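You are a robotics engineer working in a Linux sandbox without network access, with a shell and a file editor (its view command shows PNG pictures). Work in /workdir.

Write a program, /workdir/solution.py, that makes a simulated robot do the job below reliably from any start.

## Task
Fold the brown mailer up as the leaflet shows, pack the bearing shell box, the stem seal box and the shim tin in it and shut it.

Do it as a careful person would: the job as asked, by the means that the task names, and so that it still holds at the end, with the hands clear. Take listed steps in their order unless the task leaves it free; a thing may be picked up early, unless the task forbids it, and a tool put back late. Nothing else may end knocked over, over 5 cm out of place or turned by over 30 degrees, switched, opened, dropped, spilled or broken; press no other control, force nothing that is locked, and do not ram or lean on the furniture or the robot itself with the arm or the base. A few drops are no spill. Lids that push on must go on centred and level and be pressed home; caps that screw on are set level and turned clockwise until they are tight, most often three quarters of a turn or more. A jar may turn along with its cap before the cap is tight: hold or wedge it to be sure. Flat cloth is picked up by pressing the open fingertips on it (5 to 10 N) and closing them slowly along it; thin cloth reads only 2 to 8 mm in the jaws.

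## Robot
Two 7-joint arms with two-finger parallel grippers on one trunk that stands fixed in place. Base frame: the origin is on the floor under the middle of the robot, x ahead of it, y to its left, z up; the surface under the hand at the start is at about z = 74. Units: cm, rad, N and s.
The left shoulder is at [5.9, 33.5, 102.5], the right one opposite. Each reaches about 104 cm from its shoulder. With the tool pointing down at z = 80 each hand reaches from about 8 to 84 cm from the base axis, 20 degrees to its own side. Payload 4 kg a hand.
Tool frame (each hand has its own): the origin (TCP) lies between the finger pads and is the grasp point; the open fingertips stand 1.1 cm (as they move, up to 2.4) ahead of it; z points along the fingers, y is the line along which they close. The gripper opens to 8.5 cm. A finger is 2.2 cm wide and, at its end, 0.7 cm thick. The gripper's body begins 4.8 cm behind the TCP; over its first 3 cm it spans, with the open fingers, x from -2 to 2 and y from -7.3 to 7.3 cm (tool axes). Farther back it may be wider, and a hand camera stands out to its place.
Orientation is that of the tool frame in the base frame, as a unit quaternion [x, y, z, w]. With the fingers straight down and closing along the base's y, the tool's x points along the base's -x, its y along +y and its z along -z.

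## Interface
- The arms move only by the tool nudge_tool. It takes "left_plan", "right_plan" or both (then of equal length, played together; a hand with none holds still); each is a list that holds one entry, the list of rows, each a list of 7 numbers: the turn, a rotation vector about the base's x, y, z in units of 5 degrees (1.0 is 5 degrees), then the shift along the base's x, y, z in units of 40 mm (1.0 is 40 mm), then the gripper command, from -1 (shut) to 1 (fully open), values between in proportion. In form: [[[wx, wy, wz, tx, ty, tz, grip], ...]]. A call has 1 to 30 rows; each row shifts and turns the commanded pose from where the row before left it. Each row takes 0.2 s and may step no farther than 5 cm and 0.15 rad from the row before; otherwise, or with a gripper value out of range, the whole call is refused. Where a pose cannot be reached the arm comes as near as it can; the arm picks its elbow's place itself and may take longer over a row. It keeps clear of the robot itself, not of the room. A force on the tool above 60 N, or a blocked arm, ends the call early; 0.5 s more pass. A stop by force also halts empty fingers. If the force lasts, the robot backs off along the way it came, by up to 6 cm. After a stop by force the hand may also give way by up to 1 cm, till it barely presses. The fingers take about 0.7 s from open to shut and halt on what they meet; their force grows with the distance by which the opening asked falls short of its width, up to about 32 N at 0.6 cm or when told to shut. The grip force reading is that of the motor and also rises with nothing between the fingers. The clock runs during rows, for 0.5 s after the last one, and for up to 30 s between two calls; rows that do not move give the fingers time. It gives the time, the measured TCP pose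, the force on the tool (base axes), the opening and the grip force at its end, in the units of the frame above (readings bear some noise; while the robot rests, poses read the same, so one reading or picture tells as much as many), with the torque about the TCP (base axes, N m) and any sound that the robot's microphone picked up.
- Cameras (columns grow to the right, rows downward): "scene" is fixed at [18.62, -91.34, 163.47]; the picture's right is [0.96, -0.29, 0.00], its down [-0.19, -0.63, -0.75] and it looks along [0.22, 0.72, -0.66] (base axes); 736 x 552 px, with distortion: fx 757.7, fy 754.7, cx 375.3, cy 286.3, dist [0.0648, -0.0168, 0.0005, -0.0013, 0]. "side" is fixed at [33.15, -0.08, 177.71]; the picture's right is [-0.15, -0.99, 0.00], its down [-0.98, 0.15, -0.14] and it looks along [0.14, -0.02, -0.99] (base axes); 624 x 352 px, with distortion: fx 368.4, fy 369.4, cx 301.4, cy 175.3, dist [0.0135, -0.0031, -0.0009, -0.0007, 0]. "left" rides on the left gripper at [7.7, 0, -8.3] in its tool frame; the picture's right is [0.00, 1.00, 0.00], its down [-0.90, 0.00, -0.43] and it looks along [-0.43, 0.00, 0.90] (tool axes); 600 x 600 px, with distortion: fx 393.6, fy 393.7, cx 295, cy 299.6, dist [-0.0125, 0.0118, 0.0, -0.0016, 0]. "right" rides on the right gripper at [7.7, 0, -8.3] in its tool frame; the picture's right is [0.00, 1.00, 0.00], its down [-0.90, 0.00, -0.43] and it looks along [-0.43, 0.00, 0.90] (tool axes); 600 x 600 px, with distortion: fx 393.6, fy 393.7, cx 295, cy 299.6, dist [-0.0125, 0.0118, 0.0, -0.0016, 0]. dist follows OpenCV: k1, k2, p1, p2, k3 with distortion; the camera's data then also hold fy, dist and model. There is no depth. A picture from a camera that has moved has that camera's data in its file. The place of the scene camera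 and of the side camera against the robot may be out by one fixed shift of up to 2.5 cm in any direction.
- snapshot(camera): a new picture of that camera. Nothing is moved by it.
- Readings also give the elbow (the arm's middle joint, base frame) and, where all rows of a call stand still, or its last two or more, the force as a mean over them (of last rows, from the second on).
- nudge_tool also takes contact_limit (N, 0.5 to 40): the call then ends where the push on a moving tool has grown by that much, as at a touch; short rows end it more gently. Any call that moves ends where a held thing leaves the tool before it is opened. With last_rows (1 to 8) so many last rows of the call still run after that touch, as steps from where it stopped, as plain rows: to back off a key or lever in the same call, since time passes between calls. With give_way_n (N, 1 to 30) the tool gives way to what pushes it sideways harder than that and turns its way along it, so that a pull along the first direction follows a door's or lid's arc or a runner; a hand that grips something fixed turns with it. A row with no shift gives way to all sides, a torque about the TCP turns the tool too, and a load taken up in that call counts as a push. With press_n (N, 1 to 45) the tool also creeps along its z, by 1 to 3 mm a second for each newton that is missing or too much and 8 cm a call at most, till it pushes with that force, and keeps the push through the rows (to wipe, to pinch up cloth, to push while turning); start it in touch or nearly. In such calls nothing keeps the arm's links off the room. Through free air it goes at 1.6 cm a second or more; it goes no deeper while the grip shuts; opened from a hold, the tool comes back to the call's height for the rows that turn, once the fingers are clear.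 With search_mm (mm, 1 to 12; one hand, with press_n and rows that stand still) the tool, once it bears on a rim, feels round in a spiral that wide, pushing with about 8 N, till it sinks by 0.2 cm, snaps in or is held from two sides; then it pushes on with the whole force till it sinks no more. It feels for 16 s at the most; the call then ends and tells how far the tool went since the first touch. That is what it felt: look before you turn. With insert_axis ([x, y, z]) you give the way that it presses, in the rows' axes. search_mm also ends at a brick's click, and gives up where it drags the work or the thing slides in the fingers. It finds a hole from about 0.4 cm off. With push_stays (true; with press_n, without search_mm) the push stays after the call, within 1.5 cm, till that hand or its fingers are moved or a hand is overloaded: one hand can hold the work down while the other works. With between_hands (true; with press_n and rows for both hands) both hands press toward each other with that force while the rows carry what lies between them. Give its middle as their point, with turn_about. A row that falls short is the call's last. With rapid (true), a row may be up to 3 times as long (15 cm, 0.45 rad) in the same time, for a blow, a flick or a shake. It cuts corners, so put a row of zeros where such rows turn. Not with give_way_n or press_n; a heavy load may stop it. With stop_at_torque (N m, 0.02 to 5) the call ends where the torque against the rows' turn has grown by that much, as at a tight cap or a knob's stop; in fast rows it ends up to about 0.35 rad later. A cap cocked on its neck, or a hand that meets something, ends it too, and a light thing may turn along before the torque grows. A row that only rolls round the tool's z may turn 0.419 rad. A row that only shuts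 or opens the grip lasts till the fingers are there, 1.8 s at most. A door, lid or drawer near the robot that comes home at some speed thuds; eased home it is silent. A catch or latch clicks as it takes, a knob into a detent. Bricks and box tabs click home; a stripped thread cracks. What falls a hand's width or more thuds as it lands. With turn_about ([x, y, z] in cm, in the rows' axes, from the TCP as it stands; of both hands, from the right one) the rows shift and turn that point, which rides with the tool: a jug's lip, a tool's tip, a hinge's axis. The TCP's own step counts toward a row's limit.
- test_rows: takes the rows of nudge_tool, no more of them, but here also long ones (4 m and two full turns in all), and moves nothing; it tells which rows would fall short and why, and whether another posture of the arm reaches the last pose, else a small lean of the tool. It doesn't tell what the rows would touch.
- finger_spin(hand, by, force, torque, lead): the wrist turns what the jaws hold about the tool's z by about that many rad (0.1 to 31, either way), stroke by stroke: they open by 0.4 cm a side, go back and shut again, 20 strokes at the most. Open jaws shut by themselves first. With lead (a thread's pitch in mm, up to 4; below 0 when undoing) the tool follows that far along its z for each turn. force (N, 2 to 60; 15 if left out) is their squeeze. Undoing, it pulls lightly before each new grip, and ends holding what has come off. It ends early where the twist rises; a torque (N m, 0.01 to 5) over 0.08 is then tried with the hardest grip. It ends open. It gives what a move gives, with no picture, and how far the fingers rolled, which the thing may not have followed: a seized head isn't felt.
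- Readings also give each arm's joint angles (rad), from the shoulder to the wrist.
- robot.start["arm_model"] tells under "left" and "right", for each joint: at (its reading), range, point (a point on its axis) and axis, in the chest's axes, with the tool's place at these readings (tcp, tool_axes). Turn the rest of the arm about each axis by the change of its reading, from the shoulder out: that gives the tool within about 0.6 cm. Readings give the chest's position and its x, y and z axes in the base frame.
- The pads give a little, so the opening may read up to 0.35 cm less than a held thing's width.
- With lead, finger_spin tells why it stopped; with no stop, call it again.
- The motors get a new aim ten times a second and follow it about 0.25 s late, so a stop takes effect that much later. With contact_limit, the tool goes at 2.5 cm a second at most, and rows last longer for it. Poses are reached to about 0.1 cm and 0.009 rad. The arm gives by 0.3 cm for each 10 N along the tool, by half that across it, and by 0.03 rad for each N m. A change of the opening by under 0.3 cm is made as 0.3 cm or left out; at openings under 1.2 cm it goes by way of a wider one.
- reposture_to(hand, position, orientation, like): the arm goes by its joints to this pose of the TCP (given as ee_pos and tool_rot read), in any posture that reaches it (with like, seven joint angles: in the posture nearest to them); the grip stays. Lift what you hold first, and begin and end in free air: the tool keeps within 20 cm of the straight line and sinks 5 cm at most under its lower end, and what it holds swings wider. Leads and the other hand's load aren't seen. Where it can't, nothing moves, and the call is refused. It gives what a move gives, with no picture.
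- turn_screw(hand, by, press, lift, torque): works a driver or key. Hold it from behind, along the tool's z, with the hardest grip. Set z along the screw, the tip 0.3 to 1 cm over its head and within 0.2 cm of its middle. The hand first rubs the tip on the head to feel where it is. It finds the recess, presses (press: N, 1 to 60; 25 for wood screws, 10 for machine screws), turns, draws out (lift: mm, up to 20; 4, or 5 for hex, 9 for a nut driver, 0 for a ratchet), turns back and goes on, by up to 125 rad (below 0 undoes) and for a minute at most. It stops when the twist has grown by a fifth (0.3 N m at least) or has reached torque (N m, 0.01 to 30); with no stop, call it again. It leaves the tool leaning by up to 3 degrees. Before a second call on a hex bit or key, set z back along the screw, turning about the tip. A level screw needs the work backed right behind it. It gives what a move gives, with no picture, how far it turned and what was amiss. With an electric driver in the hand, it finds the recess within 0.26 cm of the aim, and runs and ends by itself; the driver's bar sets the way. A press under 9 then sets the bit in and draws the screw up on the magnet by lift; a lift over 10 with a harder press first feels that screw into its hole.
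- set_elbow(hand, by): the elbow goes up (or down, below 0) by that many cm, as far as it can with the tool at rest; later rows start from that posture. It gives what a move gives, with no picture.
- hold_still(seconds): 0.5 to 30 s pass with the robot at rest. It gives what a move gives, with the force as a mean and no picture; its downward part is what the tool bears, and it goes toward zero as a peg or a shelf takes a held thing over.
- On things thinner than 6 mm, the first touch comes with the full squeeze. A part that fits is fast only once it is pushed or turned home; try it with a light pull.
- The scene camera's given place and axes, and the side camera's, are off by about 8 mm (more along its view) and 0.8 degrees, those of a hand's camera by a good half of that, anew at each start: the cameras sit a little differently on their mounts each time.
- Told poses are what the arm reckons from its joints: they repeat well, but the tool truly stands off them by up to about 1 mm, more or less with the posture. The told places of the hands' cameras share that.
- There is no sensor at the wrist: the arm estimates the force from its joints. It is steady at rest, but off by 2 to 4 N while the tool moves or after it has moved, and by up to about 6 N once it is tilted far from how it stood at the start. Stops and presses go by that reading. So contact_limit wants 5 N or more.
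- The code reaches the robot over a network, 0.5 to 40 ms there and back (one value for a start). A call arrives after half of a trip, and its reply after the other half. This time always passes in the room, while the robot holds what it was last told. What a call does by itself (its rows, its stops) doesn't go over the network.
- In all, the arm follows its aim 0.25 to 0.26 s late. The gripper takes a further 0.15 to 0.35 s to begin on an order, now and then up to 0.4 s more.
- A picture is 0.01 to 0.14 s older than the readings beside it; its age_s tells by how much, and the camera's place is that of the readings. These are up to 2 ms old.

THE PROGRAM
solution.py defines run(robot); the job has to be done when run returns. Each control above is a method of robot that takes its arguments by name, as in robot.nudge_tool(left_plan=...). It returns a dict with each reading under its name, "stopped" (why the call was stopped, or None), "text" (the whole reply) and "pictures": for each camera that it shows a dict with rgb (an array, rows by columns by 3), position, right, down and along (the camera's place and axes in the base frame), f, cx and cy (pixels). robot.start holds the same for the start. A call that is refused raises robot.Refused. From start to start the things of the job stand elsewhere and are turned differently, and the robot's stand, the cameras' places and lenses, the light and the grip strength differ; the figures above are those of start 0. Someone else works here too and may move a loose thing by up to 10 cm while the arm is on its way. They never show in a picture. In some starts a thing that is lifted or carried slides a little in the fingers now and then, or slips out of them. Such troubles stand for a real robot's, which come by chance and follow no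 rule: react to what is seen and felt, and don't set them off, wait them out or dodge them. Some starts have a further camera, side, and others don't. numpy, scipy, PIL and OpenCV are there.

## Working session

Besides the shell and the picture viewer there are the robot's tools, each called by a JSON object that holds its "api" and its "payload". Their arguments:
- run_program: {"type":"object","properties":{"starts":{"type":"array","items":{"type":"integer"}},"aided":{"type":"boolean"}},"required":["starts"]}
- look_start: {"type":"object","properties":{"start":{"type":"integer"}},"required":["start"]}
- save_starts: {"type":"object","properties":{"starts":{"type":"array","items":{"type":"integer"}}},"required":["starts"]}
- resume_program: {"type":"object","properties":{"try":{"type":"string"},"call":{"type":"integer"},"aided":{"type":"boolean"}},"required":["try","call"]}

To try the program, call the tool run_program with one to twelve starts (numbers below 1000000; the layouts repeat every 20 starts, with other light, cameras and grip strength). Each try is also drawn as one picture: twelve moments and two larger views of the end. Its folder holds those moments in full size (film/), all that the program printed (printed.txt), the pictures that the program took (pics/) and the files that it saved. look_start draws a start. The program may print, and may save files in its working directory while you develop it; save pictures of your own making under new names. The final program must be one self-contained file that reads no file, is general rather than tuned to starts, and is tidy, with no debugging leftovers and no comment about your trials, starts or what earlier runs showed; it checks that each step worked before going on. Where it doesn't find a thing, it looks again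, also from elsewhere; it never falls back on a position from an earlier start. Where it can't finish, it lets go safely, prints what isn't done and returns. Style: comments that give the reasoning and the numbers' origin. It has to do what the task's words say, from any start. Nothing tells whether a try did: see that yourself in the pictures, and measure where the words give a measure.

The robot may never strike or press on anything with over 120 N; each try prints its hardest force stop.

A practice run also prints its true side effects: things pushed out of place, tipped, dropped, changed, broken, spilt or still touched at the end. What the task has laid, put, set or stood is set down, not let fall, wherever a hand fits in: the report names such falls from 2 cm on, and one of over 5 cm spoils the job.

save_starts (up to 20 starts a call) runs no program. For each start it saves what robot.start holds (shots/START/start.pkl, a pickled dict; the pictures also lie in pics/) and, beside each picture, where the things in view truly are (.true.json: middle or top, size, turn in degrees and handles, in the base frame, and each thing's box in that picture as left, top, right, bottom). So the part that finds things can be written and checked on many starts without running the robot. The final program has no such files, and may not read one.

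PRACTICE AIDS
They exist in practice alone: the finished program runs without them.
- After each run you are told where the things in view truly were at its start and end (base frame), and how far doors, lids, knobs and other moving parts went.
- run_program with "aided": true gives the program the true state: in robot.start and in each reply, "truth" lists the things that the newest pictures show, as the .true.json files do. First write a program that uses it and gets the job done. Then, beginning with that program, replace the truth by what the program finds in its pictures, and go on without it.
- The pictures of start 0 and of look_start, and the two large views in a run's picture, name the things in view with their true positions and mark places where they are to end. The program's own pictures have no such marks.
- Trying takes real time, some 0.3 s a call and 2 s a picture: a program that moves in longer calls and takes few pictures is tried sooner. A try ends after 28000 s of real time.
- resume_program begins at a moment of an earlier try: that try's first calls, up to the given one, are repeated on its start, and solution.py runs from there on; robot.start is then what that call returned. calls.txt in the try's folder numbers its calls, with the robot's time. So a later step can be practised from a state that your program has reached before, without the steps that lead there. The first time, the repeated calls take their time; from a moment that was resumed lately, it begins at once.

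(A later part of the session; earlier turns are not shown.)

```bash
cd /workdir; ls runs | tail -5; cat runs/075_start100/log.txt | tail -30; cat runs/075_start100/printed.txt | tail -20; wc -l src/*.py; cat src/z_dev.py; cat dev/mk.sh
```

```text
076_start115
076_start116
076_start117
076_start118
076_start119
r hand in NAME})
                                ~~~~~~~~~~~~~^^^^^^
  File "solution.py", line 586, in snapshot
    picture = self.robot.snapshot(camera=NAME[hand])['pictures'][NAME[hand]]
              ~~~~~~~~~~~~~~~~~~~^^^^^^^^^^^^^^^^^^^
  File "solution.py", line 1427, in snapshot
    k='%03d_%s_%s'%(len(s.pics),who,camera[0]); s.new=getattr(s,'new',[])[-7:]+[k]
                                                      ~~~~~~~~~~~~~~~~~~~^^^^^
TypeError: 'function' object is not subscriptable



  242 src/a_motion.py
  446 src/b_sight.py
  676 src/c_job.py
   98 src/z_dev.py
 1462 total

# ---------------------------------------------------------------- dev aids
import pickle
np.set_printoptions(precision=2,suppress=True,linewidth=200)
SHORT={'front wall':'F','back wall':'B','lid':'Lid','tuck flap':'T','left front ear':'lfe','right front ear':'rfe','left back ear':'lbe','right back ear':'rbe',
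 'left outer wall':'lo','right outer wall':'ro','left wall top':'lt','right wall top':'rt','left inner wall':'li','right inner wall':'ri','left lid wing':'lw','right lid wing':'rw'}
LONG={'F':'front','B':'back','Lid':'lid','T':'flap',**{h[0]+k:h+' '+v for h in ('left','right') for k,v in (('fe','front ear'),('be','back ear'),('o','outer'),('t','top'),('i','inner'),('w','wing'))}}
class Dev:
    def __init__(s,robot):
        s.r=robot; s.chunk=30; s.fr=None; s.only=None; s.calls=-1; s.pics={}; s.th={}; s.fresh={}; s.last=robot.start; s.start=robot.start; s.Refused=robot.Refused; s.keep(robot.start)
    def keep(s,r):
        s.calls+=1; t=r.get('truth') or []
        if isinstance(t,dict): t=t['things']
        s.fresh={x['name']:x for x in t}; s.th.update(s.fresh); s.last={**s.last,**r}
        for l in r['text'].split('\n'):
            if not l.startswith(('time_s','left_','right_','chest','truth','left joints allow','right joints allow','stops so far','taken')) and 'as much as was asked' not in l and 'left the tool' not in l and r is not s.start:
                print('  note:',l[:230])
        for h in ('left','right'):
            if r.get(h+'_elbow',[0,0,99])[2]<85: print('  LOW ELBOW',h,r[h+'_elbow'])
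        return r
    def __getattr__(s,n):
        f=getattr(s.r,n)
        return lambda **kw: s.keep(f(**kw))
    def snap(s,n,c): s.pics[n]=s.snapshot(camera=c)['pictures'][c]; s.pics[n]['truth']=s.fresh; s.pics[n]['gap']=s.last.get(c+'_finger_gap')
    def ang(s):
        a={SHORT[k[13:]]:v['now'] for k,v in s.fresh.items() if 'now' in v}; m=s.fresh.get('brown mailer')
        if m and m['tilt']<2:
            f=Frame(m['centre'][0],m['centre'][1],m['yaw']+90)
            w=[s.where(n) for n in('left lid wing','right lid wing')]
            if 'B' not in a and w[0] is not None and w[1] is not None and abs(a.get('Lid',0))<3:
                p=f.local((w[0]+w[1])/2); a['b']=np.degrees(np.arctan2(p[2]-.15,p[0]-6.15))
        for n,k in (('left back ear','B'),('right back ear','B'),('left front ear','F'),('right front ear','F')):
            t=s.fresh.get('brown mailer '+n)
            if t and k not in a and m and m['tilt']<2:
                ax=np.array(t['axis']); ax=ax*np.sign(ax[2]); ax=ax@turn(Z,m['yaw']+90)
                a[k]=np.degrees(np.arctan2(ax[2],ax[0]*(1 if k=='B' else -1))); a.pop('b',None)
        return a
    def frame(s):
        m=s.th['brown mailer']; a=m['yaw']+90
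        for n,sg in (('front wall',1),('back wall',1),('left outer wall',0),('right outer wall',0)):
            t=s.fresh.get('brown mailer '+n)
            if t:
                b=np.degrees(np.arctan2(t['axis'][1],t['axis'][0])); b=(b-a+45)%90-45+a; a=(a+b)/2; break
        return Frame(m['centre'][0],m['centre'][1],a)
    def show(s,tag,fr=None,only=None):
        m=s.fresh.get('brown mailer'); w=''
        if m: w='%s %.0f t%s'%(np.array(m['centre'])-[0,0,74] if fr is None else fr.local(m['centre']),m['yaw']+90-(fr.yaw if fr else 0),m['tilt'])
        print(tag,'t=%.0f'%s.last['time_s'],w,' '.join('%s=%.0f'%(k,v) for k,v in sorted(s.ang().items()) if abs(v)>=1.5 and (not s.only or k in s.only)),
              '| L',np.round(s.last['left_ft_force']).astype(int),'R',np.round(s.last['right_ft_force']).astype(int))
    def step(s,arms,plans):
        if s.chunk<30:
            h=list(plans)[0]; s.show('  %s g%.2f/%.2f'%(s.fr.local(arms.aim[h].tip).round(1),arms.gap(h),arms.aim[h].gap),s.fr)
    def watch(s,fr,n=30): s.fr=fr; s.chunk=n
    def where(s,n):
        t=s.fresh.get('brown mailer '+n); return None if t is None else np.array(t['centre'])
    def mark(s,t): print('--',t)
    def snapshot(s,camera):
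        import sys
        r=s.keep(s.r.snapshot(camera=camera)); p=r['pictures'][camera]; f=sys._getframe(1); names=[]
        while f: names.append(f.f_code.co_name); j=f.f_locals.get('self'); s.sight=j if type(j).__name__=='Sight' else getattr(s,'sight',None); f=f.f_back
        who=[n for n in names if n in('survey','find','held','spot','press_floor','take_front','back_off','front_wall','back_wall','square_up','ears','raise_side','roll_side','pack','lid_flaps','shut_lid','resume')]+['x']
        who=who[1] if who[0]=='spot' and who[1]=='find' else who[0]; a=s.sight.arms
        k='%03d_%s_%s'%(len(s.pics),who,camera[0]); s.new=getattr(s,'new',[])[-7:]+[k]
        s.pics[k]=dict(p,truth=s.fresh,call=s.calls,hands={h:(a.measured(h).tip,a.measured(h).axes,a.gap(h)) for h in NAME})
        return r
    def merged(s,n):
        t={}
        for k in s.new[-n:]: t.update(s.pics[k]['truth'])
        return t,s.new[-n]
    def seen(s,S,views,share,what,expected,state=None):
        t,k=s.merged(len(views)); s.fresh=t; st=S.state() if state is None else state
        for q in s.new[-len(views):]: s.pics[q].update(state=st,expected=dict(expected),mounts={h:m.copy() for h,m in S.mounts.items()},whites=S.whites)
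        est=dict(zip(S.blank.creases,st[3:])); SH={v:q for q,v in LONG.items()}; a=s.ang() if t else {}; err=''
        if 'brown mailer' in t: f=s.frame(); err='err%s'%(st[:3]-np.r_[f.origin[:2],f.yaw]).round(1)
        ang=' '.join('%s=%.0f%s'%(SH[c],v,'/%.0f'%a[SH[c]] if SH[c] in a else '') for c,v in est.items() if c in expected or abs(a.get(SH[c],v)-v)>8)
        print('==',k,'c%d t%.0f'%(s.calls,s.last['time_s']),st[:3].round(1),err,'q%.2f'%share,ang)
        if what=='calibrate': print('   edge %.1f'%S.edge,*['%s %s'%(i.paint,i.at and np.r_[i.at.origin[:2],i.at.yaw].round(1)) for i in S.items])
        if not hasattr(s,'states'): s.states={}
        s.states[s.calls]=dict(angles=dict(S.angles),box=S.box and np.r_[S.box.origin[:2],S.box.yaw],mounts=[m.tolist() for m in S.mounts.values()])
    def spotted(s,S,views,item,at,what='spot'):
        t,k=s.merged(len(views)); t=t.get(item.name)
        for q in s.new[-len(views):]: s.pics[q].update(item=item.name,at=at and np.r_[at.origin[:2],at.yaw,at.origin[2]],mounts={h:m.copy() for h,m in S.mounts.items()},whites=S.whites)
        e='' if not(t and at) else 'err%s z%.1f t%s'%(np.r_[at.origin[:2]-t['centre'][:2],0 if item.round else (at.yaw-t['yaw']+90)%180-90].round(1),t['centre'][2]-74-item.size[2]/2,t['tilt'])
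        print('  ',k,item.paint,at and np.r_[at.origin[:2],at.yaw].round(1),e)
    def save(s): pickle.dump(s.pics,open('probe.pkl','wb'))
def run(robot):
    global D
    import sys,traceback
    out=sys.stdout; sys.stdout=open('log.txt','w',buffering=1)
    D=Dev(robot)
    try: test(Job(D))
    except Failed as e: print('FAILED',e); D.show('at fail')
    except Exception: print(traceback.format_exc()[-500:])
    finally:
        sys.stdout.close(); sys.stdout=out; D.save()
        print(''.join([l[:150] for l in open('log.txt') if 'joints' not in l][-1:]))
EDGES={(41,2,-15):30,(55,-7,3):45,(49,-10,9):35,(37,2,-20):25,(53,-15,21):40,(55,-3,-9):40,(56,2,8):40,(47,0,14):30,(49,3,2):30,(47,0,15.2):35,(38,-15,15):25,(42,-12,21):30,(45,-22,-7):30,(56,7,-9):40,(46,-3,-9):35,(54,0,-27):40,(49,6,34):35,(47,-8,-19):35,(42,-8,25):25,(45,-11,12):35}
def edge(j): return EDGES[min(EDGES,key=lambda k:np.linalg.norm(np.r_[j.box.origin[:2],j.box.yaw]-k))]
#!/bin/bash
cd /workdir; cat src/a_*.py src/b_*.py src/c_*.py src/z_dev.py - 2>/dev/null > solution.py; python3 -m py_compile solution.py
```

```bash
cd /workdir; cat src/a_motion.py
```

```text
import re

import cv2
import numpy as np
from scipy.spatial.transform import Rotation

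LEFT, RIGHT = 1, -1              # a hand is named by the sign of y on its side
NAME = {LEFT: 'left', RIGHT: 'right'}
TABLE = 74.0
TIP = 2.41                       # the shut fingertips stand this far ahead of the TCP
SHUT, OPEN = 0.0, 8.5
X, Y, Z = np.eye(3)


class Failed(Exception):
    """A step could not be done or did not hold."""


def vec(*v):
    return np.array(v, float)


def sin(deg):
    return np.sin(np.radians(deg))


def cos(deg):
    return np.cos(np.radians(deg))


def turn(axis, deg):
    return Rotation.from_rotvec(np.radians(deg) * np.asarray(axis, float)).as_matrix()


def leaning(lean_x, lean_y):
    return Rotation.from_rotvec(np.radians([-lean_y, lean_x, 0])).as_matrix()


def attitude(yaw, lean_x=0.0, lean_y=0.0):
    """Tool axes of a hand that points down, is turned by yaw (0: its camera faces the robot)
    and then leans its wrist by so many degrees towards +x and +y."""
    return leaning(lean_x, lean_y) @ turn(Z, yaw) @ np.diag([-1.0, 1.0, -1.0])


def attitude_angles(axes, hand):
    """Inverse of attitude(). The wrist's range is a full turn about 130 degrees inwards."""
    up = -axes[:, 2]
    flat = max(np.hypot(up[0], up[1]), 1e-9)
    lean = np.degrees(np.arctan2(flat, up[2])) * up[:2] / flat
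    camera = leaning(*lean).T @ axes[:, 0]
    yaw = np.degrees(np.arctan2(-camera[1], -camera[0]))
    return vec((yaw - 130 * hand + 180) % 360 - 180 + 130 * hand, *lean)


class Pose:
    """Where the shut fingertips are (or would be), the tool's axes and the jaws' opening."""

    def __init__(self, tip, axes, gap=SHUT):
        self.tip, self.axes, self.gap = np.array(tip, float), axes, gap

    def shifted(self, by):
        return Pose(self.tip + by, self.axes, self.gap)

    def backed(self, by):
        return self.shifted(-by * self.axes[:, 2])

    def opened(self, gap):
        return Pose(self.tip, self.axes, gap)

    def turned(self, point, axis, deg):
        rot = turn(axis, deg)
        return Pose(point + rot @ (self.tip - point), rot @ self.axes, self.gap)

    def mirrored(self, side):
        """Poses are written for the left side; this gives them for the side asked."""
        flip = np.diag([1.0, side, 1.0])
        return Pose(flip @ self.tip, flip @ self.axes @ flip, self.gap)


def pose(x, y, z, yaw=0.0, lean_x=0.0, lean_y=0.0, gap=SHUT):
    return Pose((x, y, z), attitude(yaw, lean_x, lean_y), gap)


class Frame:
    """A place on the table: origin on the table top, turned by yaw about the vertical."""

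    def __init__(self, x, y, yaw, z=TABLE):
        self.origin, self.yaw, self.rot = vec(x, y, z), yaw, turn(Z, yaw)

    def point(self, p):
        return self.origin + np.asarray(p, float) @ self.rot.T

    def local(self, p):
        return (np.asarray(p, float) - self.origin) @ self.rot

    def __call__(self, p, side=LEFT):
        p = p.mirrored(side)
        return Pose(self.point(p.tip), self.rot @ p.axes, p.gap)


# Corners of the shut fingertips in tool axes: 2.2 by 1.5 cm at the end, 2.7 thick from 0.6 cm up.
TIP_CORNERS = np.array([(x, s * y, z) for x in (-1.1, 1.1) for s in (-1, 1) for y, z in ((.75, 0), (1.35, -.6))])


def touching(point, normal, axes):
    """The pose at which the shut fingertips just touch a card whose middle plane passes through point."""
    return Pose(point + normal * (.15 + np.max(-TIP_CORNERS @ axes.T @ normal)), axes)


def astride(point, normal, axes, across, stop=None):
    """One finger touches the card at point. The other, which lies from it in the direction across,
    is opened till its pad is at stop along that direction."""
    corners = np.vstack([TIP_CORNERS, [(-1.1, 0, 0), (1.1, 0, 0)]]) @ axes.T
    tip = point + normal * (.15 + np.max(-corners[corners @ across < .1 + 1.1 * abs(axes[:, 0] @ across)] @ normal))
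    gap = 0.0 if stop is None else stop - tip @ across
    return Pose(tip + gap / 2 * across, axes, gap).backed(-shortening(gap))


def shortening(gap):
    """The fingers swing on links, so their tips draw back as they open: 1.3 cm when fully open."""
    return 1.3 * (gap / OPEN) ** 2.5


def from_shoulder(hand, point):
    return point - vec(5.9, 33.5 * hand, 102.5)


def stretch(hand, p):
    """From the shoulder to the wrist, which is 33.4 cm behind the fingertips (arm_model)."""
    return np.linalg.norm(from_shoulder(hand, p.backed(33.4).tip))


class Arms:
    """Turns lists of poses into rows for nudge_tool and keeps track of what was commanded."""

    def __init__(self, robot):
        self.robot, self.reply = robot, robot.start
        self.heard, self.holding = '', {}
        self.aim = {hand: self.measured(hand) for hand in NAME}

    def read(self, hand, what):
        return np.array(self.reply[NAME[hand] + '_' + what], float)

    def gap(self, hand):
        return float(self.read(hand, 'finger_gap'))

    def measured(self, hand, gap=None):
        axes = Rotation.from_quat(self.read(hand, 'tool_rot')).as_matrix()
        if gap is None:
            gap = min(OPEN, self.gap(hand)) if self.gap(hand) > .6 else SHUT
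        return Pose(self.read(hand, 'ee_pos') + TIP * axes[:, 2], axes, gap)

    def rows(self, plans, step, swing):
        """Cuts the legs between the poses into rows; gives them and the pose that each ends at."""
        rows, ends = {hand: [] for hand in plans}, {hand: [self.aim[hand]] for hand in plans}
        for i in range(max(len(plan) for plan in plans.values())):
            legs = {}
            for hand, plan in plans.items():
                goal = plan[min(i, len(plan) - 1)]
                start, end = (np.r_[p.tip, attitude_angles(p.axes, hand)] for p in (ends[hand][-1], goal))
                legs[hand] = start, end - start, goal.gap
            count = max(max(np.linalg.norm(d[:3]) / step, np.linalg.norm(d[3:]) / swing) for _, d, _ in legs.values())
            count = max(1, int(np.ceil(count - 1e-6)))
            for hand, (start, change, gap) in legs.items():
                for k in range(1, count + 1):
                    old, new = ends[hand][-1], pose(*(start + change * k / count), gap)
                    spin = Rotation.from_matrix(new.axes @ old.axes.T).as_rotvec()
                    shift = new.backed(TIP).tip - old.backed(TIP).tip
                    rows[hand].append(np.r_[np.degrees(spin) / 5, shift / 4, 2 * gap / OPEN - 1].tolist())
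                    ends[hand].append(new)
        return rows, {hand: poses[1:] for hand, poses in ends.items()}

    def move(self, plans, step=3.0, swing=7.0, **options):
        """Takes each hand through its poses, all in step, at most step cm and swing degrees a row
        (0.2 s). Returns whether the move was cut short by a touch."""
        grazed = 0
        while plans:
            rows, ends = self.rows(plans, step, swing)
            done = min(30, *(len(r) for r in rows.values()))
            done = min(done, D.chunk)  #D
            self.reply = self.robot.nudge_tool(
                **{NAME[hand] + '_plan': [rows[hand][:done]] for hand in plans}, **options)
            self.heard += ' '.join(re.findall(r'heard: (.*)', self.reply['text']))
            stop = self.reply['stopped'] or ''
            short = re.search(r'out of reach[^(]*?row (\d+)', self.reply['text'])
            for hand in plans:
                self.aim[hand] = ends[hand][done - 1]
                if stop or short or 'press_n' in options:
                    self.aim[hand] = self.measured(hand, self.aim[hand].gap)
            D.step(self, plans)  #D
            if short:
                # A row or two that graze a joint's limit do no harm; more means that the path is barred.
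                done, grazed = int(short.group(1)), grazed + 1
                if grazed > 3:
                    raise Failed('a pose was out of reach')
            elif 'left the tool' in stop:
                print('  LEFT THE TOOL', stop, self.holding, [self.gap(h) for h in NAME]) if self.holding else 0  #D
                self.check_holds()
                # This is also told of jaws that were only shut on themselves.
                row = re.search(r'row (\d+)', stop)
                done = int(row.group(1)) if row else done
            elif stop and 'contact_limit' in options:
                return True
            elif stop:
                raise Failed('a move was stopped: ' + stop)
            plans = {hand: poses[done:] for hand, poses in ends.items() if poses[done:]}
        self.check_holds()
        return False

    def check_holds(self):
        for hand, width in list(self.holding.items()):
            if self.gap(hand) < max(width / 2, width - .6):
                del self.holding[hand]
                raise Failed('the %s hand lost what it held' % NAME[hand])

    def go(self, hand, *poses, **options):
        return self.move({hand: list(poses)}, **options)

    def grip(self, hand, gap):
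        self.holding.pop(hand, None)
        self.go(hand, *[self.aim[hand].opened(gap)] * 4)

    def take(self, hand, width):
        """Shuts the fingers and tells whether they have something of this width between them."""
        self.grip(hand, SHUT)
        if abs(self.gap(hand) - width) < min(.6, width / 2):
            self.holding[hand] = width
        return hand in self.holding

    def press(self, hand, newtons=24):
        """Bears down and keeps doing so while the other hand works."""
        self.go(hand, *[self.aim[hand]] * 4, press_n=newtons, push_stays=True)

    def wait(self, seconds):
        self.reply = self.robot.hold_still(seconds=seconds)

    def unwind(self, hand, p):
        """Goes to p by the joints: elbow up and out, the wrist wound so that it can turn inwards."""
        self.reply = self.robot.reposture_to(
            hand=NAME[hand], position=p.backed(TIP).tip.tolist(),
            orientation=Rotation.from_matrix(p.axes).as_quat().tolist(), like=[-.35, .45, -.85, 1.5, .35, 1.35, 2.6])
        self.aim[hand] = self.measured(hand, self.aim[hand].gap)
```

```bash
cd /workdir; sed -n 1,420p src/b_sight.py
```

```text
# The blank, in its own frame: origin under the floor's middle, x towards the lid, y to the left.
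HALF_X, HALF_Y = 6.15, 10.32     # the floor's creases
WALL = 6.92                      # from a floor crease to the wall's top
TOP = .69                        # the strip between a side's outer and inner wall
CARD = .3


def side(part, hand):
    return NAME[hand] + ' ' + part


def mirrored(outline):
    return outline + [(x, -y) for x, y in reversed(outline)]


def panels():
    """Each panel of the flat blank: its name, the panel that it hangs on, the way out from their
    crease, and its convex outline, which begins on that crease."""
    rim = HALF_X + WALL
    yield 'floor', None, X, mirrored([(-HALF_X, HALF_Y), (HALF_X, HALF_Y)])
    yield 'front', 'floor', -X, mirrored([(-HALF_X, 10), (-rim, 10)])
    yield 'back', 'floor', X, mirrored([(HALF_X, 10), (rim, 10)])
    yield 'lid', 'back', X, mirrored([(rim, 9.2), (25.02, 9.2)])
    yield 'flap', 'lid', X, mirrored([(25.02, 8.75), (29.4, 8.75), (30.8, 8.1), (31.35, 6.7)])
    ear = np.array([(6.5, 10), (6.5, 15.75), (11.3, 15.75), (12.67, 13.3), (12.85, 10)])
    wing = [(13.3, 9.2), (13.6, 10.5), (14.9, 12.5), (16.5, 13.9), (18.4, 15.22), (22.3, 15.22), (24.45, 9.2)]

    def strip(y, length, half, half_end):
        return [(half, y), (half_end, y + length), (-half_end, y + length), (-half, y)]

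    for hand in NAME:
        for name, parent, outline in (
                ('front ear', 'front', ear * (-1, 1)), ('back ear', 'back', ear), ('wing', 'lid', wing),
                ('outer', 'floor', strip(HALF_Y, WALL, 6.3, 6.3)),
                ('top', side('outer', hand), strip(HALF_Y + WALL, TOP, 6, 6)),
                ('inner', side('top', hand), strip(HALF_Y + WALL + TOP, 6.76, 5.87, 5.58))):
            yield side(name, hand), parent, hand * Y, np.array(outline) * (1, hand)


class Blank:
    """The mailer as stiff panels on creases. A state is x, y, yaw and then the creases' angles."""

    def __init__(self):
        self.names, parents, outward, outlines = zip(*panels())
        self.creases = self.names[1:]
        self.parents = [self.names.index(p) for p in parents[1:]]
        self.axes = np.cross(outward[1:], Z)
        outlines = [np.c_[o, np.full(len(o), CARD / 2)] for o in outlines]
        self.hinges = np.array([o[0] for o in outlines[1:]])
        self.corners = self.both_faces(outlines)
        self.cuts = np.cumsum([len(o) for o in outlines])[:-1]
        # Points a centimetre apart along every edge, each with a neighbour that gives the edge's direction.
        marks, ahead = [], []
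        for outline in outlines:
            steps = [(a + (b - a) * (k + .5) / n, (b - a) / np.linalg.norm(b - a))
                     for a, b in zip(outline, np.roll(outline, -1, 0))
                     for n in [int(round(np.linalg.norm(b - a)))] for k in range(n)]
            marks.append(np.array([p for p, _ in steps]))
            ahead.append(np.array([p + .2 * d for p, d in steps]))
        self.marks, self.ahead = self.both_faces(marks), self.both_faces(ahead)

    @staticmethod
    def both_faces(points):
        panel = np.repeat(np.arange(len(points)), [len(p) for p in points])
        return panel, np.vstack(points)[:, None] + np.array([-Z, Z]) * CARD / 2

    def placed(self, state, *sets):
        """Where sets of the flat blank's points are in the base frame when it is folded to this state."""
        rots, shifts = [turn(Z, state[2])], [vec(*state[:2], TABLE)]
        folds = Rotation.from_rotvec(self.axes * np.radians(state[3:])[:, None]).as_matrix()
        for parent, hinge, fold in zip(self.parents, self.hinges, folds):
            rots.append(rots[parent] @ fold)
            shifts.append(shifts[parent] + rots[parent] @ (hinge - fold @ hinge))
        rots, shifts = np.array(rots), np.array(shifts)
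        return [points @ rots[panel].transpose(0, 2, 1) + shifts[panel, None] for panel, points in sets]

    def cover(self, pixels, shape, scale=1):
        """The mask of the mailer whose corners lie at these pixels, in a picture made smaller by scale."""
        mask = np.zeros(shape, np.uint8)
        for corners in np.split(((pixels + .5) / scale - .5) * 16, self.cuts):
            cv2.fillConvexPoly(mask, cv2.convexHull(corners.reshape(-1, 2).astype(np.int32)), 1, shift=4)
        return mask


def cuboid(*ranges):
    return np.array(np.meshgrid(*ranges)).reshape(3, -1).T


def sample(picture, pixels):
    """The picture's values between its pixels; NaN outside."""
    u, v = np.moveaxis(pixels.astype(np.float32), -1, 0)
    return cv2.remap(picture, u, v, cv2.INTER_LINEAR, borderValue=np.nan)


# What a hand hides, in its tool axes from the shut fingertips: fingers, links, body with camera, wrist.
HAND_PARTS = [cuboid((-1.4, 1.4), (-3.3, 3.3), (.3, -6)), cuboid((-2.2, 2.2), (-7, 7), (-5, -12)),
              cuboid((-6.5, 10), (-4.8, 4.8), (-10.5, -21)), cuboid((-5, 5), (-5, 5), (-20, -38))]


class View:
    """A picture of a hand's camera. mount is that camera's error on its hand: a turn in degrees and a
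    shift in cm, in its own axes; all views of a camera share the one array."""
    SCALE = 4

    def __init__(self, picture, mount, own, other):
        self.rgb = cv2.GaussianBlur(picture['rgb'].astype(np.float32), (0, 0), .8) + 4
        self.position = np.array(picture['position'], float)
        self.axes = np.array([picture[axis] for axis in ('right', 'down', 'along')], float)
        self.focal, self.centre = vec(picture['f'], picture['fy']), vec(picture['cx'], picture['cy'])
        self.dist, self.mount, self.own, self.other = np.array(picture['dist'], float), mount, own, other
        self.hidden = self.bright = self.paints = self.tan = self.votes = None

    def camera(self):
        axes = Rotation.from_rotvec(np.radians(self.mount[:3])).as_matrix().T @ self.axes
        return self.position + self.mount[3:] @ self.axes, axes

    def project(self, points):
        position, axes = self.camera()
        q = (points - position) @ axes.T
        p = q[..., :2] / np.maximum(q[..., 2:], 1)
        k1, k2, p1, p2, _ = self.dist
        r2 = np.minimum((p ** 2).sum(-1, keepdims=True), 2)
        tangential = 2 * p * np.clip(p @ vec(p2, p1), -.01, .01)[..., None] + r2 * vec(p2, p1)
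        return (p * (1 + k1 * r2 + k2 * r2 ** 2) + tangential) * self.focal + self.centre

    def on_plane(self, pixels, z):
        """Where the rays of these pixels come down to the height z."""
        position, axes = self.camera()
        p = cv2.undistortPoints(((pixels - self.centre) / self.focal).reshape(-1, 1, 2), np.eye(3), self.dist)
        rays = np.c_[p[:, 0], np.ones(len(p))] @ axes
        return position + rays * ((z - position[2]) / np.minimum(rays[:, 2], -.05))[:, None]

    def develop(self, white):
        """Sorts the pixels by their colour against that of the table."""
        colour = self.rgb / white
        red, green, blue = np.moveaxis(np.log(colour), -1, 0)
        hidden = (colour.max(2) < .2).astype(np.uint8)
        pads = cuboid((-1.3, 1.3), (-1.2 - self.own.gap / 2, 1.2 + self.own.gap / 2), (.4, -5))
        for hand, parts in ((self.own, [pads] * (self.own.gap < 1)), (self.other, HAND_PARTS)):
            for part in parts:
                corners = hand.tip + part @ hand.axes.T
                if ((corners - self.position) @ self.axes[2]).min() > 2:
                    cv2.fillConvexPoly(hidden, cv2.convexHull(self.project(corners).astype(np.int32)), 1)
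        self.hidden, self.bright = hidden > 0, green
        # Table, floor and card, lit or shaded, lie on the line warm = 0.65 x sunny; the paints lie off it.
        warm, sunny = red - green, green - blue
        self.paints = {name: np.clip((off - .12) / .15, 0, 1) * ~self.hidden for name, off in (
            ('red', np.minimum(warm - .7 * sunny, warm)),
            ('yellow', np.minimum(sunny - 1.8 * warm - .08, 4 * warm + .3)),
            ('blue', np.minimum(-warm - sunny, -2 * sunny)))}
        # Card has log(red / blue) of 0.42 and more, the table 0, its chipped edge and the floor under 0.3.
        unknown = cv2.dilate((self.hidden | (sum(self.paints.values()) > .5)).astype(np.uint8), np.ones((3, 3))) > 0
        self.tan = np.where(unknown, np.nan, np.clip(red - blue, 0, .5)).astype(np.float32)
        votes = np.where(unknown, 0, np.clip((red - blue - .32) / .06, -1, 1)).astype(np.float32)
        self.votes = cv2.resize(votes, None, fx=1 / self.SCALE, fy=1 / self.SCALE, interpolation=cv2.INTER_AREA)
        return self


def climb(score, state, steps, degrees):
    """Shifts and turns (so many degrees for each cm) what begins with x, y, yaw, for as long as its score grows."""
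    best = score(state)
    for step in steps:
        moves = np.eye(3, len(state)) * vec(step, step, degrees * step)[:, None]
        for _ in range(10):
            value, trial = max(((score(state + m), state + m) for m in (*moves, *-moves)), key=lambda t: t[0])
            if value <= best:
                break
            best, state = value, trial
    return best, state


class Fit:
    """Lays the model of the mailer on the card that some views show."""

    def __init__(self, blank, views):
        self.blank, self.views = blank, views

    def overlap(self, state):
        """Card pixels less other pixels that the model covers."""
        corners, = self.blank.placed(state, self.blank.corners)
        return sum(cv2.mean(v.votes * self.blank.cover(v.project(corners), v.votes.shape, v.SCALE))[0] * v.votes.size
                   for v in self.views)

    def slide(self, state, steps=(3, 1.5, .7, .3)):
        return climb(self.overlap, state, steps, 3)

    def swing(self, state, index, expected):
        """Tries a crease at all angles. Where the views don't tell, it stays as expected."""
        trials = [np.r_[state[:index], angle, state[index + 1:]] for angle in (expected, *range(0, 101, 10))]
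        return max(trials, key=lambda s: self.overlap(s) - .25 * abs(s[index] - expected))

    def rim(self, view, state, reach):
        """The marks on the model's outline for which the picture has an edge of card within reach pixels:
        their numbers, faces, outward normals and edges, and how many marks were in plain view."""
        blank = self.blank
        corners, marks, ahead = (view.project(p) for p in blank.placed(state, blank.corners, blank.marks, blank.ahead))
        along = (ahead - marks).mean(1)
        normal = along[:, ::-1] * (1, -1) / np.maximum(np.linalg.norm(along, axis=1, keepdims=True), 1e-6)
        middles = np.array([c.mean((0, 1)) for c in np.split(corners, blank.cuts)])[blank.marks[0]]
        normal *= np.where(((marks.mean(1) - middles) * normal).sum(1) < 0, -1, 1)[:, None]
        face = (marks * normal[:, None]).sum(2).argmax(1)
        at = marks[np.arange(len(face)), face]
        covered = blank.cover(corners, view.tan.shape).astype(np.float32)
        free = sample(covered, at[:, None] + normal[:, None] * vec(2, 4, 6)[:, None]).max(1) < .3
        offsets = np.arange(-reach - 3, reach + 3.1, .5)
        profile = sample(view.tan, at[:, None] + normal[:, None] * offsets[:, None])
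        mean = np.lib.stride_tricks.sliding_window_view(profile, 6, axis=1).mean(2)
        inner, outer, offsets = mean[:, :-7], mean[:, 7:], offsets[6:-6]
        plain = free & np.isfinite((inner - outer)[:, len(offsets) // 2])
        step = np.where((inner > .3) & (outer < .32), np.nan_to_num(inner - outer), 0)
        best = (step * (1 - .4 * abs(offsets) / reach)).argmax(1)
        peak = step[np.arange(len(best)), best]
        weight = np.maximum(step - .6 * peak[:, None], 0) * (abs(offsets - offsets[best, None]) <= 2) + 1e-9
        edge = at + normal * ((weight @ offsets) / weight.sum(1))[:, None]
        good = np.flatnonzero(plain & (peak > .17))
        return good, face[good], normal[good], edge[good], plain.sum()

    def refine(self, state, prior, spread, mounts=()):
        """Gauss-Newton on the distances between outline and edges, with the state drawn towards prior.
        Mounts that are given are corrected too. Returns the state and the share of the outline that fits."""
        count = len(state)
        values, prior = np.r_[state, np.ravel(mounts)], np.r_[prior, np.zeros(6 * len(mounts))]
        spread = np.r_[spread, np.tile([.6] * 3 + [.5] * 3, len(mounts))]

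        def misses(values, rims):
            for mount, part in zip(mounts, values[count:].reshape(-1, 6)):
                mount[:] = part
            marks, = self.blank.placed(values[:count], self.blank.marks)
            return np.concatenate([((view.project(marks[good, face]) - edge) * normal).sum(1)
                                   for view, (good, face, normal, edge, _) in zip(self.views, rims)])

        for reach in (14, 10, 7, 5, 4, 3, 3):
            rims = [self.rim(view, values[:count], reach) for view in self.views]
            miss = misses(values, rims)
            slopes = np.array([misses(values + d, rims) - miss for d in np.eye(len(values)) * .01]).T / .01
            change = np.zeros(len(values))
            for _ in range(4):
                # Neighbouring marks err alike, so each counts as if it were good to only 2 pixels.
                weight = 1 / (1 + ((miss + slopes @ change) / (reach / 3)) ** 2) / 2 ** 2
                change = np.linalg.solve(slopes.T * weight @ slopes + np.diag(spread ** -2.0),
                                         (prior - values) / spread ** 2 - slopes.T @ (weight * miss))
            values = values + change
        miss = misses(values, rims)
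        self.rims, self.miss = rims, miss  #D
        return values[:count], (abs(miss) < 1.5).sum() / max(sum(r[4] for r in rims), 40)


def on_table(view, picture, xs, ys, height=0.0):
    """A picture of the view seen from above, with a row for each x; NaN where the table is not in view."""
    points = np.stack(np.broadcast_arrays(xs[:, None], ys, TABLE + height), -1)
    position, axes = view.camera()
    return np.where((points - position) @ axes[2] > 10, sample(picture.astype(np.float32), view.project(points)), np.nan)


def table_edge(views):
    """The x of the table's near edge: where the dark floor most often gives way to the bright top."""
    xs, steps = np.arange(12, 60, .1), 0
    for view in views:
        bright = np.where(view.tan < .32, view.bright, np.where(view.bright < -.7, -.7, np.nan))
        bright = on_table(view, bright, xs, np.arange(-60., 60))
        step = np.where(bright[6:] > -.45, np.clip(bright[6:] - bright[:-6], 0, .6), 0)
        steps = steps + np.nansum(step, 1)
    near = np.maximum(steps - .6 * steps.max(), 0) * (abs(np.arange(len(steps)) - steps.argmax()) < 8)
    return near @ xs[3:-3] / near.sum()


class Item:
    """A thing to pack: its paint and size, its place in the mailer, and how the hand leans and how far
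    from its middle it takes it."""

    def __init__(self, name, paint, size, slot, lean=0.0, offset=0.0):
        self.name, self.paint, self.size = name, paint, vec(*size)
        self.slot, self.lean, self.offset = slot, lean, offset
        self.round = size[0] == size[1]
        self.radius = size[0] / 2 if self.round else np.hypot(*size[:2]) / 2
        self.corners = cuboid((-.5, .5), (-.5, .5), (0, 1)) * size
        if self.round:
            self.corners = np.array([(cos(a) / 2, sin(a) / 2, z) for a in range(0, 360, 18) for z in (.5, 1)]) * size
        self.at = None

    def evidence(self, view, around):
        """For the part of the picture near that point: its corner, how much each pixel is painted like
        this thing, and its vote. The boxes' labels are white, so what outshines the table counts too."""
        reach = view.project(around + cuboid((-8, 8), (-8, 8), (0, 2)))
        low, high = np.clip([reach.min(0), reach.max(0)], 0, view.tan.shape[::-1]).astype(int)
        part = np.s_[low[1]:high[1], low[0]:high[0]]
        paint, bright, tan = view.paints[self.paint][part], view.bright[part], view.tan[part]
        ground = bright[np.isfinite(tan)]
        if paint.sum() < 30 or not ground.size:
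            return None
        label = tan < .36
        if around[2] == TABLE:
            label = np.clip((bright - np.percentile(ground, 60) - .1) / .1, 0, 1) * (tan < .25)
        return view, low, paint, np.where(view.hidden[part], 0, np.maximum(paint, .7 * label * (not self.round)) - .25)

    def covered(self, state, view, low, picture):
        """The sum of a picture's values within the thing's outline, and that outline's area."""
        outline = cv2.convexHull(((view.project(Frame(*state).point(self.corners)) - low) * 16).astype(np.int32))
        mask = cv2.fillConvexPoly(np.zeros(picture.shape, np.uint8), outline, 1, shift=4)
        return picture[mask > 0].sum(), cv2.contourArea(outline) / 16 ** 2

    def fit(self, views, around):
        """Lays the thing's outline on what the views show near that point; None if too little of it shows."""
        seen = [e for e in (self.evidence(view, around) for view in views) if e]

        def score(state):
            return sum(self.covered(state, view, low, votes)[0] for view, low, _, votes in seen)

        starts = [climb(score, vec(*around[:2], yaw, around[2]), (1, .5), 10) for yaw in range(0, 1 if self.round else 180, 45)]
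        _, state = climb(score, max(starts, key=lambda t: t[0])[1], (.5, .25, .12, .06), 10 * (not self.round))
        shares = [np.divide(*self.covered(state, view, low, paint)) for view, low, paint, _ in seen]
        self.shares = shares  #D
        return Frame(*state) if max(shares, default=0) > .15 else None


MAP = np.arange(15., 120), np.arange(-75., 76)      # the x and y of the table's map, a cell for each cm
CELLS = np.stack(np.broadcast_arrays(MAP[0][:, None], MAP[1], TABLE), -1)


def table_map(views, test, edge):
    """The cells that pass the test in a third of the views that show them, without specks and small holes."""
    shown = np.array([on_table(view, np.where(view.hidden, np.nan, test(view)), *MAP) for view in views])
    passed = (3 * np.nansum(shown, 0) > np.isfinite(shown).sum(0)) & (CELLS[..., 0] > edge)
    passed = cv2.morphologyEx(passed.astype(np.uint8), cv2.MORPH_OPEN, np.ones((3, 3)))
    return cv2.morphologyEx(passed, cv2.MORPH_CLOSE, np.ones((9, 9)))


class Sight:
    """What the hands' cameras have shown: the mailer, its creases, the things to pack and the table."""

    def __init__(self, robot, arms):
        self.robot, self.arms, self.blank = robot, arms, Blank()
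        self.mounts, self.whites = {hand: np.zeros(6) for hand in NAME}, {}
        self.box = self.edge = self.bare = self.top = None
        self.angles = dict.fromkeys(self.blank.creases, 0.0)
        self.gathered = []
        self.items = [Item('shim tin', 'yellow', (5.3, 5.3, 1.6), (2.5, -5.8), lean=-15),
                      Item('stem seal box', 'blue', (7, 5, 1.7), (1.9, 5.6), lean=-15),
                      Item('bearing shell box', 'red', (8.5, 4.6, 1.7), (-.3, 0), offset=3.1)]

    def snapshot(self, hand):
        picture = self.robot.snapshot(camera=NAME[hand])['pictures'][NAME[hand]]
        return View(picture, self.mounts[hand], self.arms.measured(hand), self.arms.measured(-hand))

    def view(self, hand):
        return self.snapshot(hand).develop(self.whites[hand])

    def state(self, **angles):
        return np.r_[self.box.origin[:2], self.box.yaw, [*{**self.angles, **angles}.values()]]

    def adopt(self, state, creases=()):
        self.box = Frame(*state[:3])
        self.angles.update({c: angle for c, angle in zip(self.blank.creases, state[3:]) if c in creases})

    def gather(self):
        self.gathered.append({hand: self.snapshot(hand) for hand in NAME})

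    def surveyed(self):
        return [view.develop(self.whites[hand]) for pair in self.gathered for hand, view in pair.items()]

    def anywhere(self, fit, state):
        """The best place for the mailer in this shape, from a grid over all that the hands can reach."""
        grid = [np.r_[x, y, yaw, state[3:]] for x in range(34, 65, 6) for y in range(-28, 29, 8) for yaw in range(-45, 46, 15)]
        return max((fit.slide(s) for s in sorted(grid, key=fit.overlap)[-3:]), key=lambda t: t[0])[1]

    def find_blank(self):
        for hand in NAME:
            pixels = np.vstack([pair[hand].rgb[:340:4, ::4].reshape(-1, 3) for pair in self.gathered])
            grey = (pixels[:, 1] > np.percentile(pixels[:, 1], 45)) & (abs(np.log(pixels[:, 0] / pixels[:, 2])) < .33)
            self.whites[hand] = np.median(pixels[grey], 0)
        self.adopt(self.anywhere(Fit(self.blank, self.surveyed()), np.zeros(3 + len(self.angles))))

    def calibrate(self):
        """Fits the flat blank and both cameras' mounts to all the views gathered; tells whether they agree."""
        fit, state = Fit(self.blank, self.surveyed()), self.state()
        state, share = fit.refine(state, state, np.r_[10, 10, 20, [.3] * len(self.angles)], list(self.mounts.values()))
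        self.adopt(state, ())
        self.gathered, self.edge = [], table_edge(fit.views)
        self.bare = table_map(fit.views, lambda v: (v.tan < .12) & (v.bright > -.4), self.edge)
        self.top = table_map(fit.views, lambda v: (v.tan < .12) & (v.bright > -.4) | (v.tan > .36), self.edge)
        for item in self.items:
            self.locate(item, fit.views)
        self.share = share  #D
        D.seen(self, fit.views, share, 'calibrate', {})
        return share > .7

    def follow(self, hands, expected):
        """Finds the mailer anew, and tells whether the model fits. expected names the creases that
        were worked on and where they should now be."""
        fit = Fit(self.blank, [self.view(hand) for hand in hands])
        hoped = self.state(**expected)

        def settle(state, creases):
            free = [3 + self.blank.creases.index(crease) for crease in creases]
            for index in free:
                state = fit.swing(state, index, hoped[index])
            _, state = fit.slide(state, (1.5, .7, .3))
            spread = np.r_[10, 10, 20, [3.0] * len(self.angles)]
            spread[free] = 10
            state, share = fit.refine(state, state, spread)
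            return share, state, creases

        _, near = max(fit.slide(hoped), fit.slide(self.state()), key=lambda t: t[0])
        share, state, creases = settle(near, expected)
        if share < .65:
            # Either the mailer is far from where it was, or some other crease has given way.
            print('  POOR %.2f' % share)  #D
            others = settle(self.anywhere(fit, state), expected), settle(state, self.blank.creases)
            share, state, creases = max((share + .05, state, creases), *others, key=lambda t: t[0])
        self.adopt(state, creases)
        self.share, self.fit = share, fit  #D
        D.seen(self, fit.views, share, 'follow', expected, state)
        return share > .5

    def locate(self, item, views):
        """Looks for the thing where most of its paint lies on the table; tells whether it is there."""
        paint = np.nansum([on_table(view, view.paints[item.paint], *MAP, 1.2) for view in views], 0)
        paint = cv2.blur(paint, (5, 5)) * cv2.erode(self.top, np.ones((3, 3)))
```

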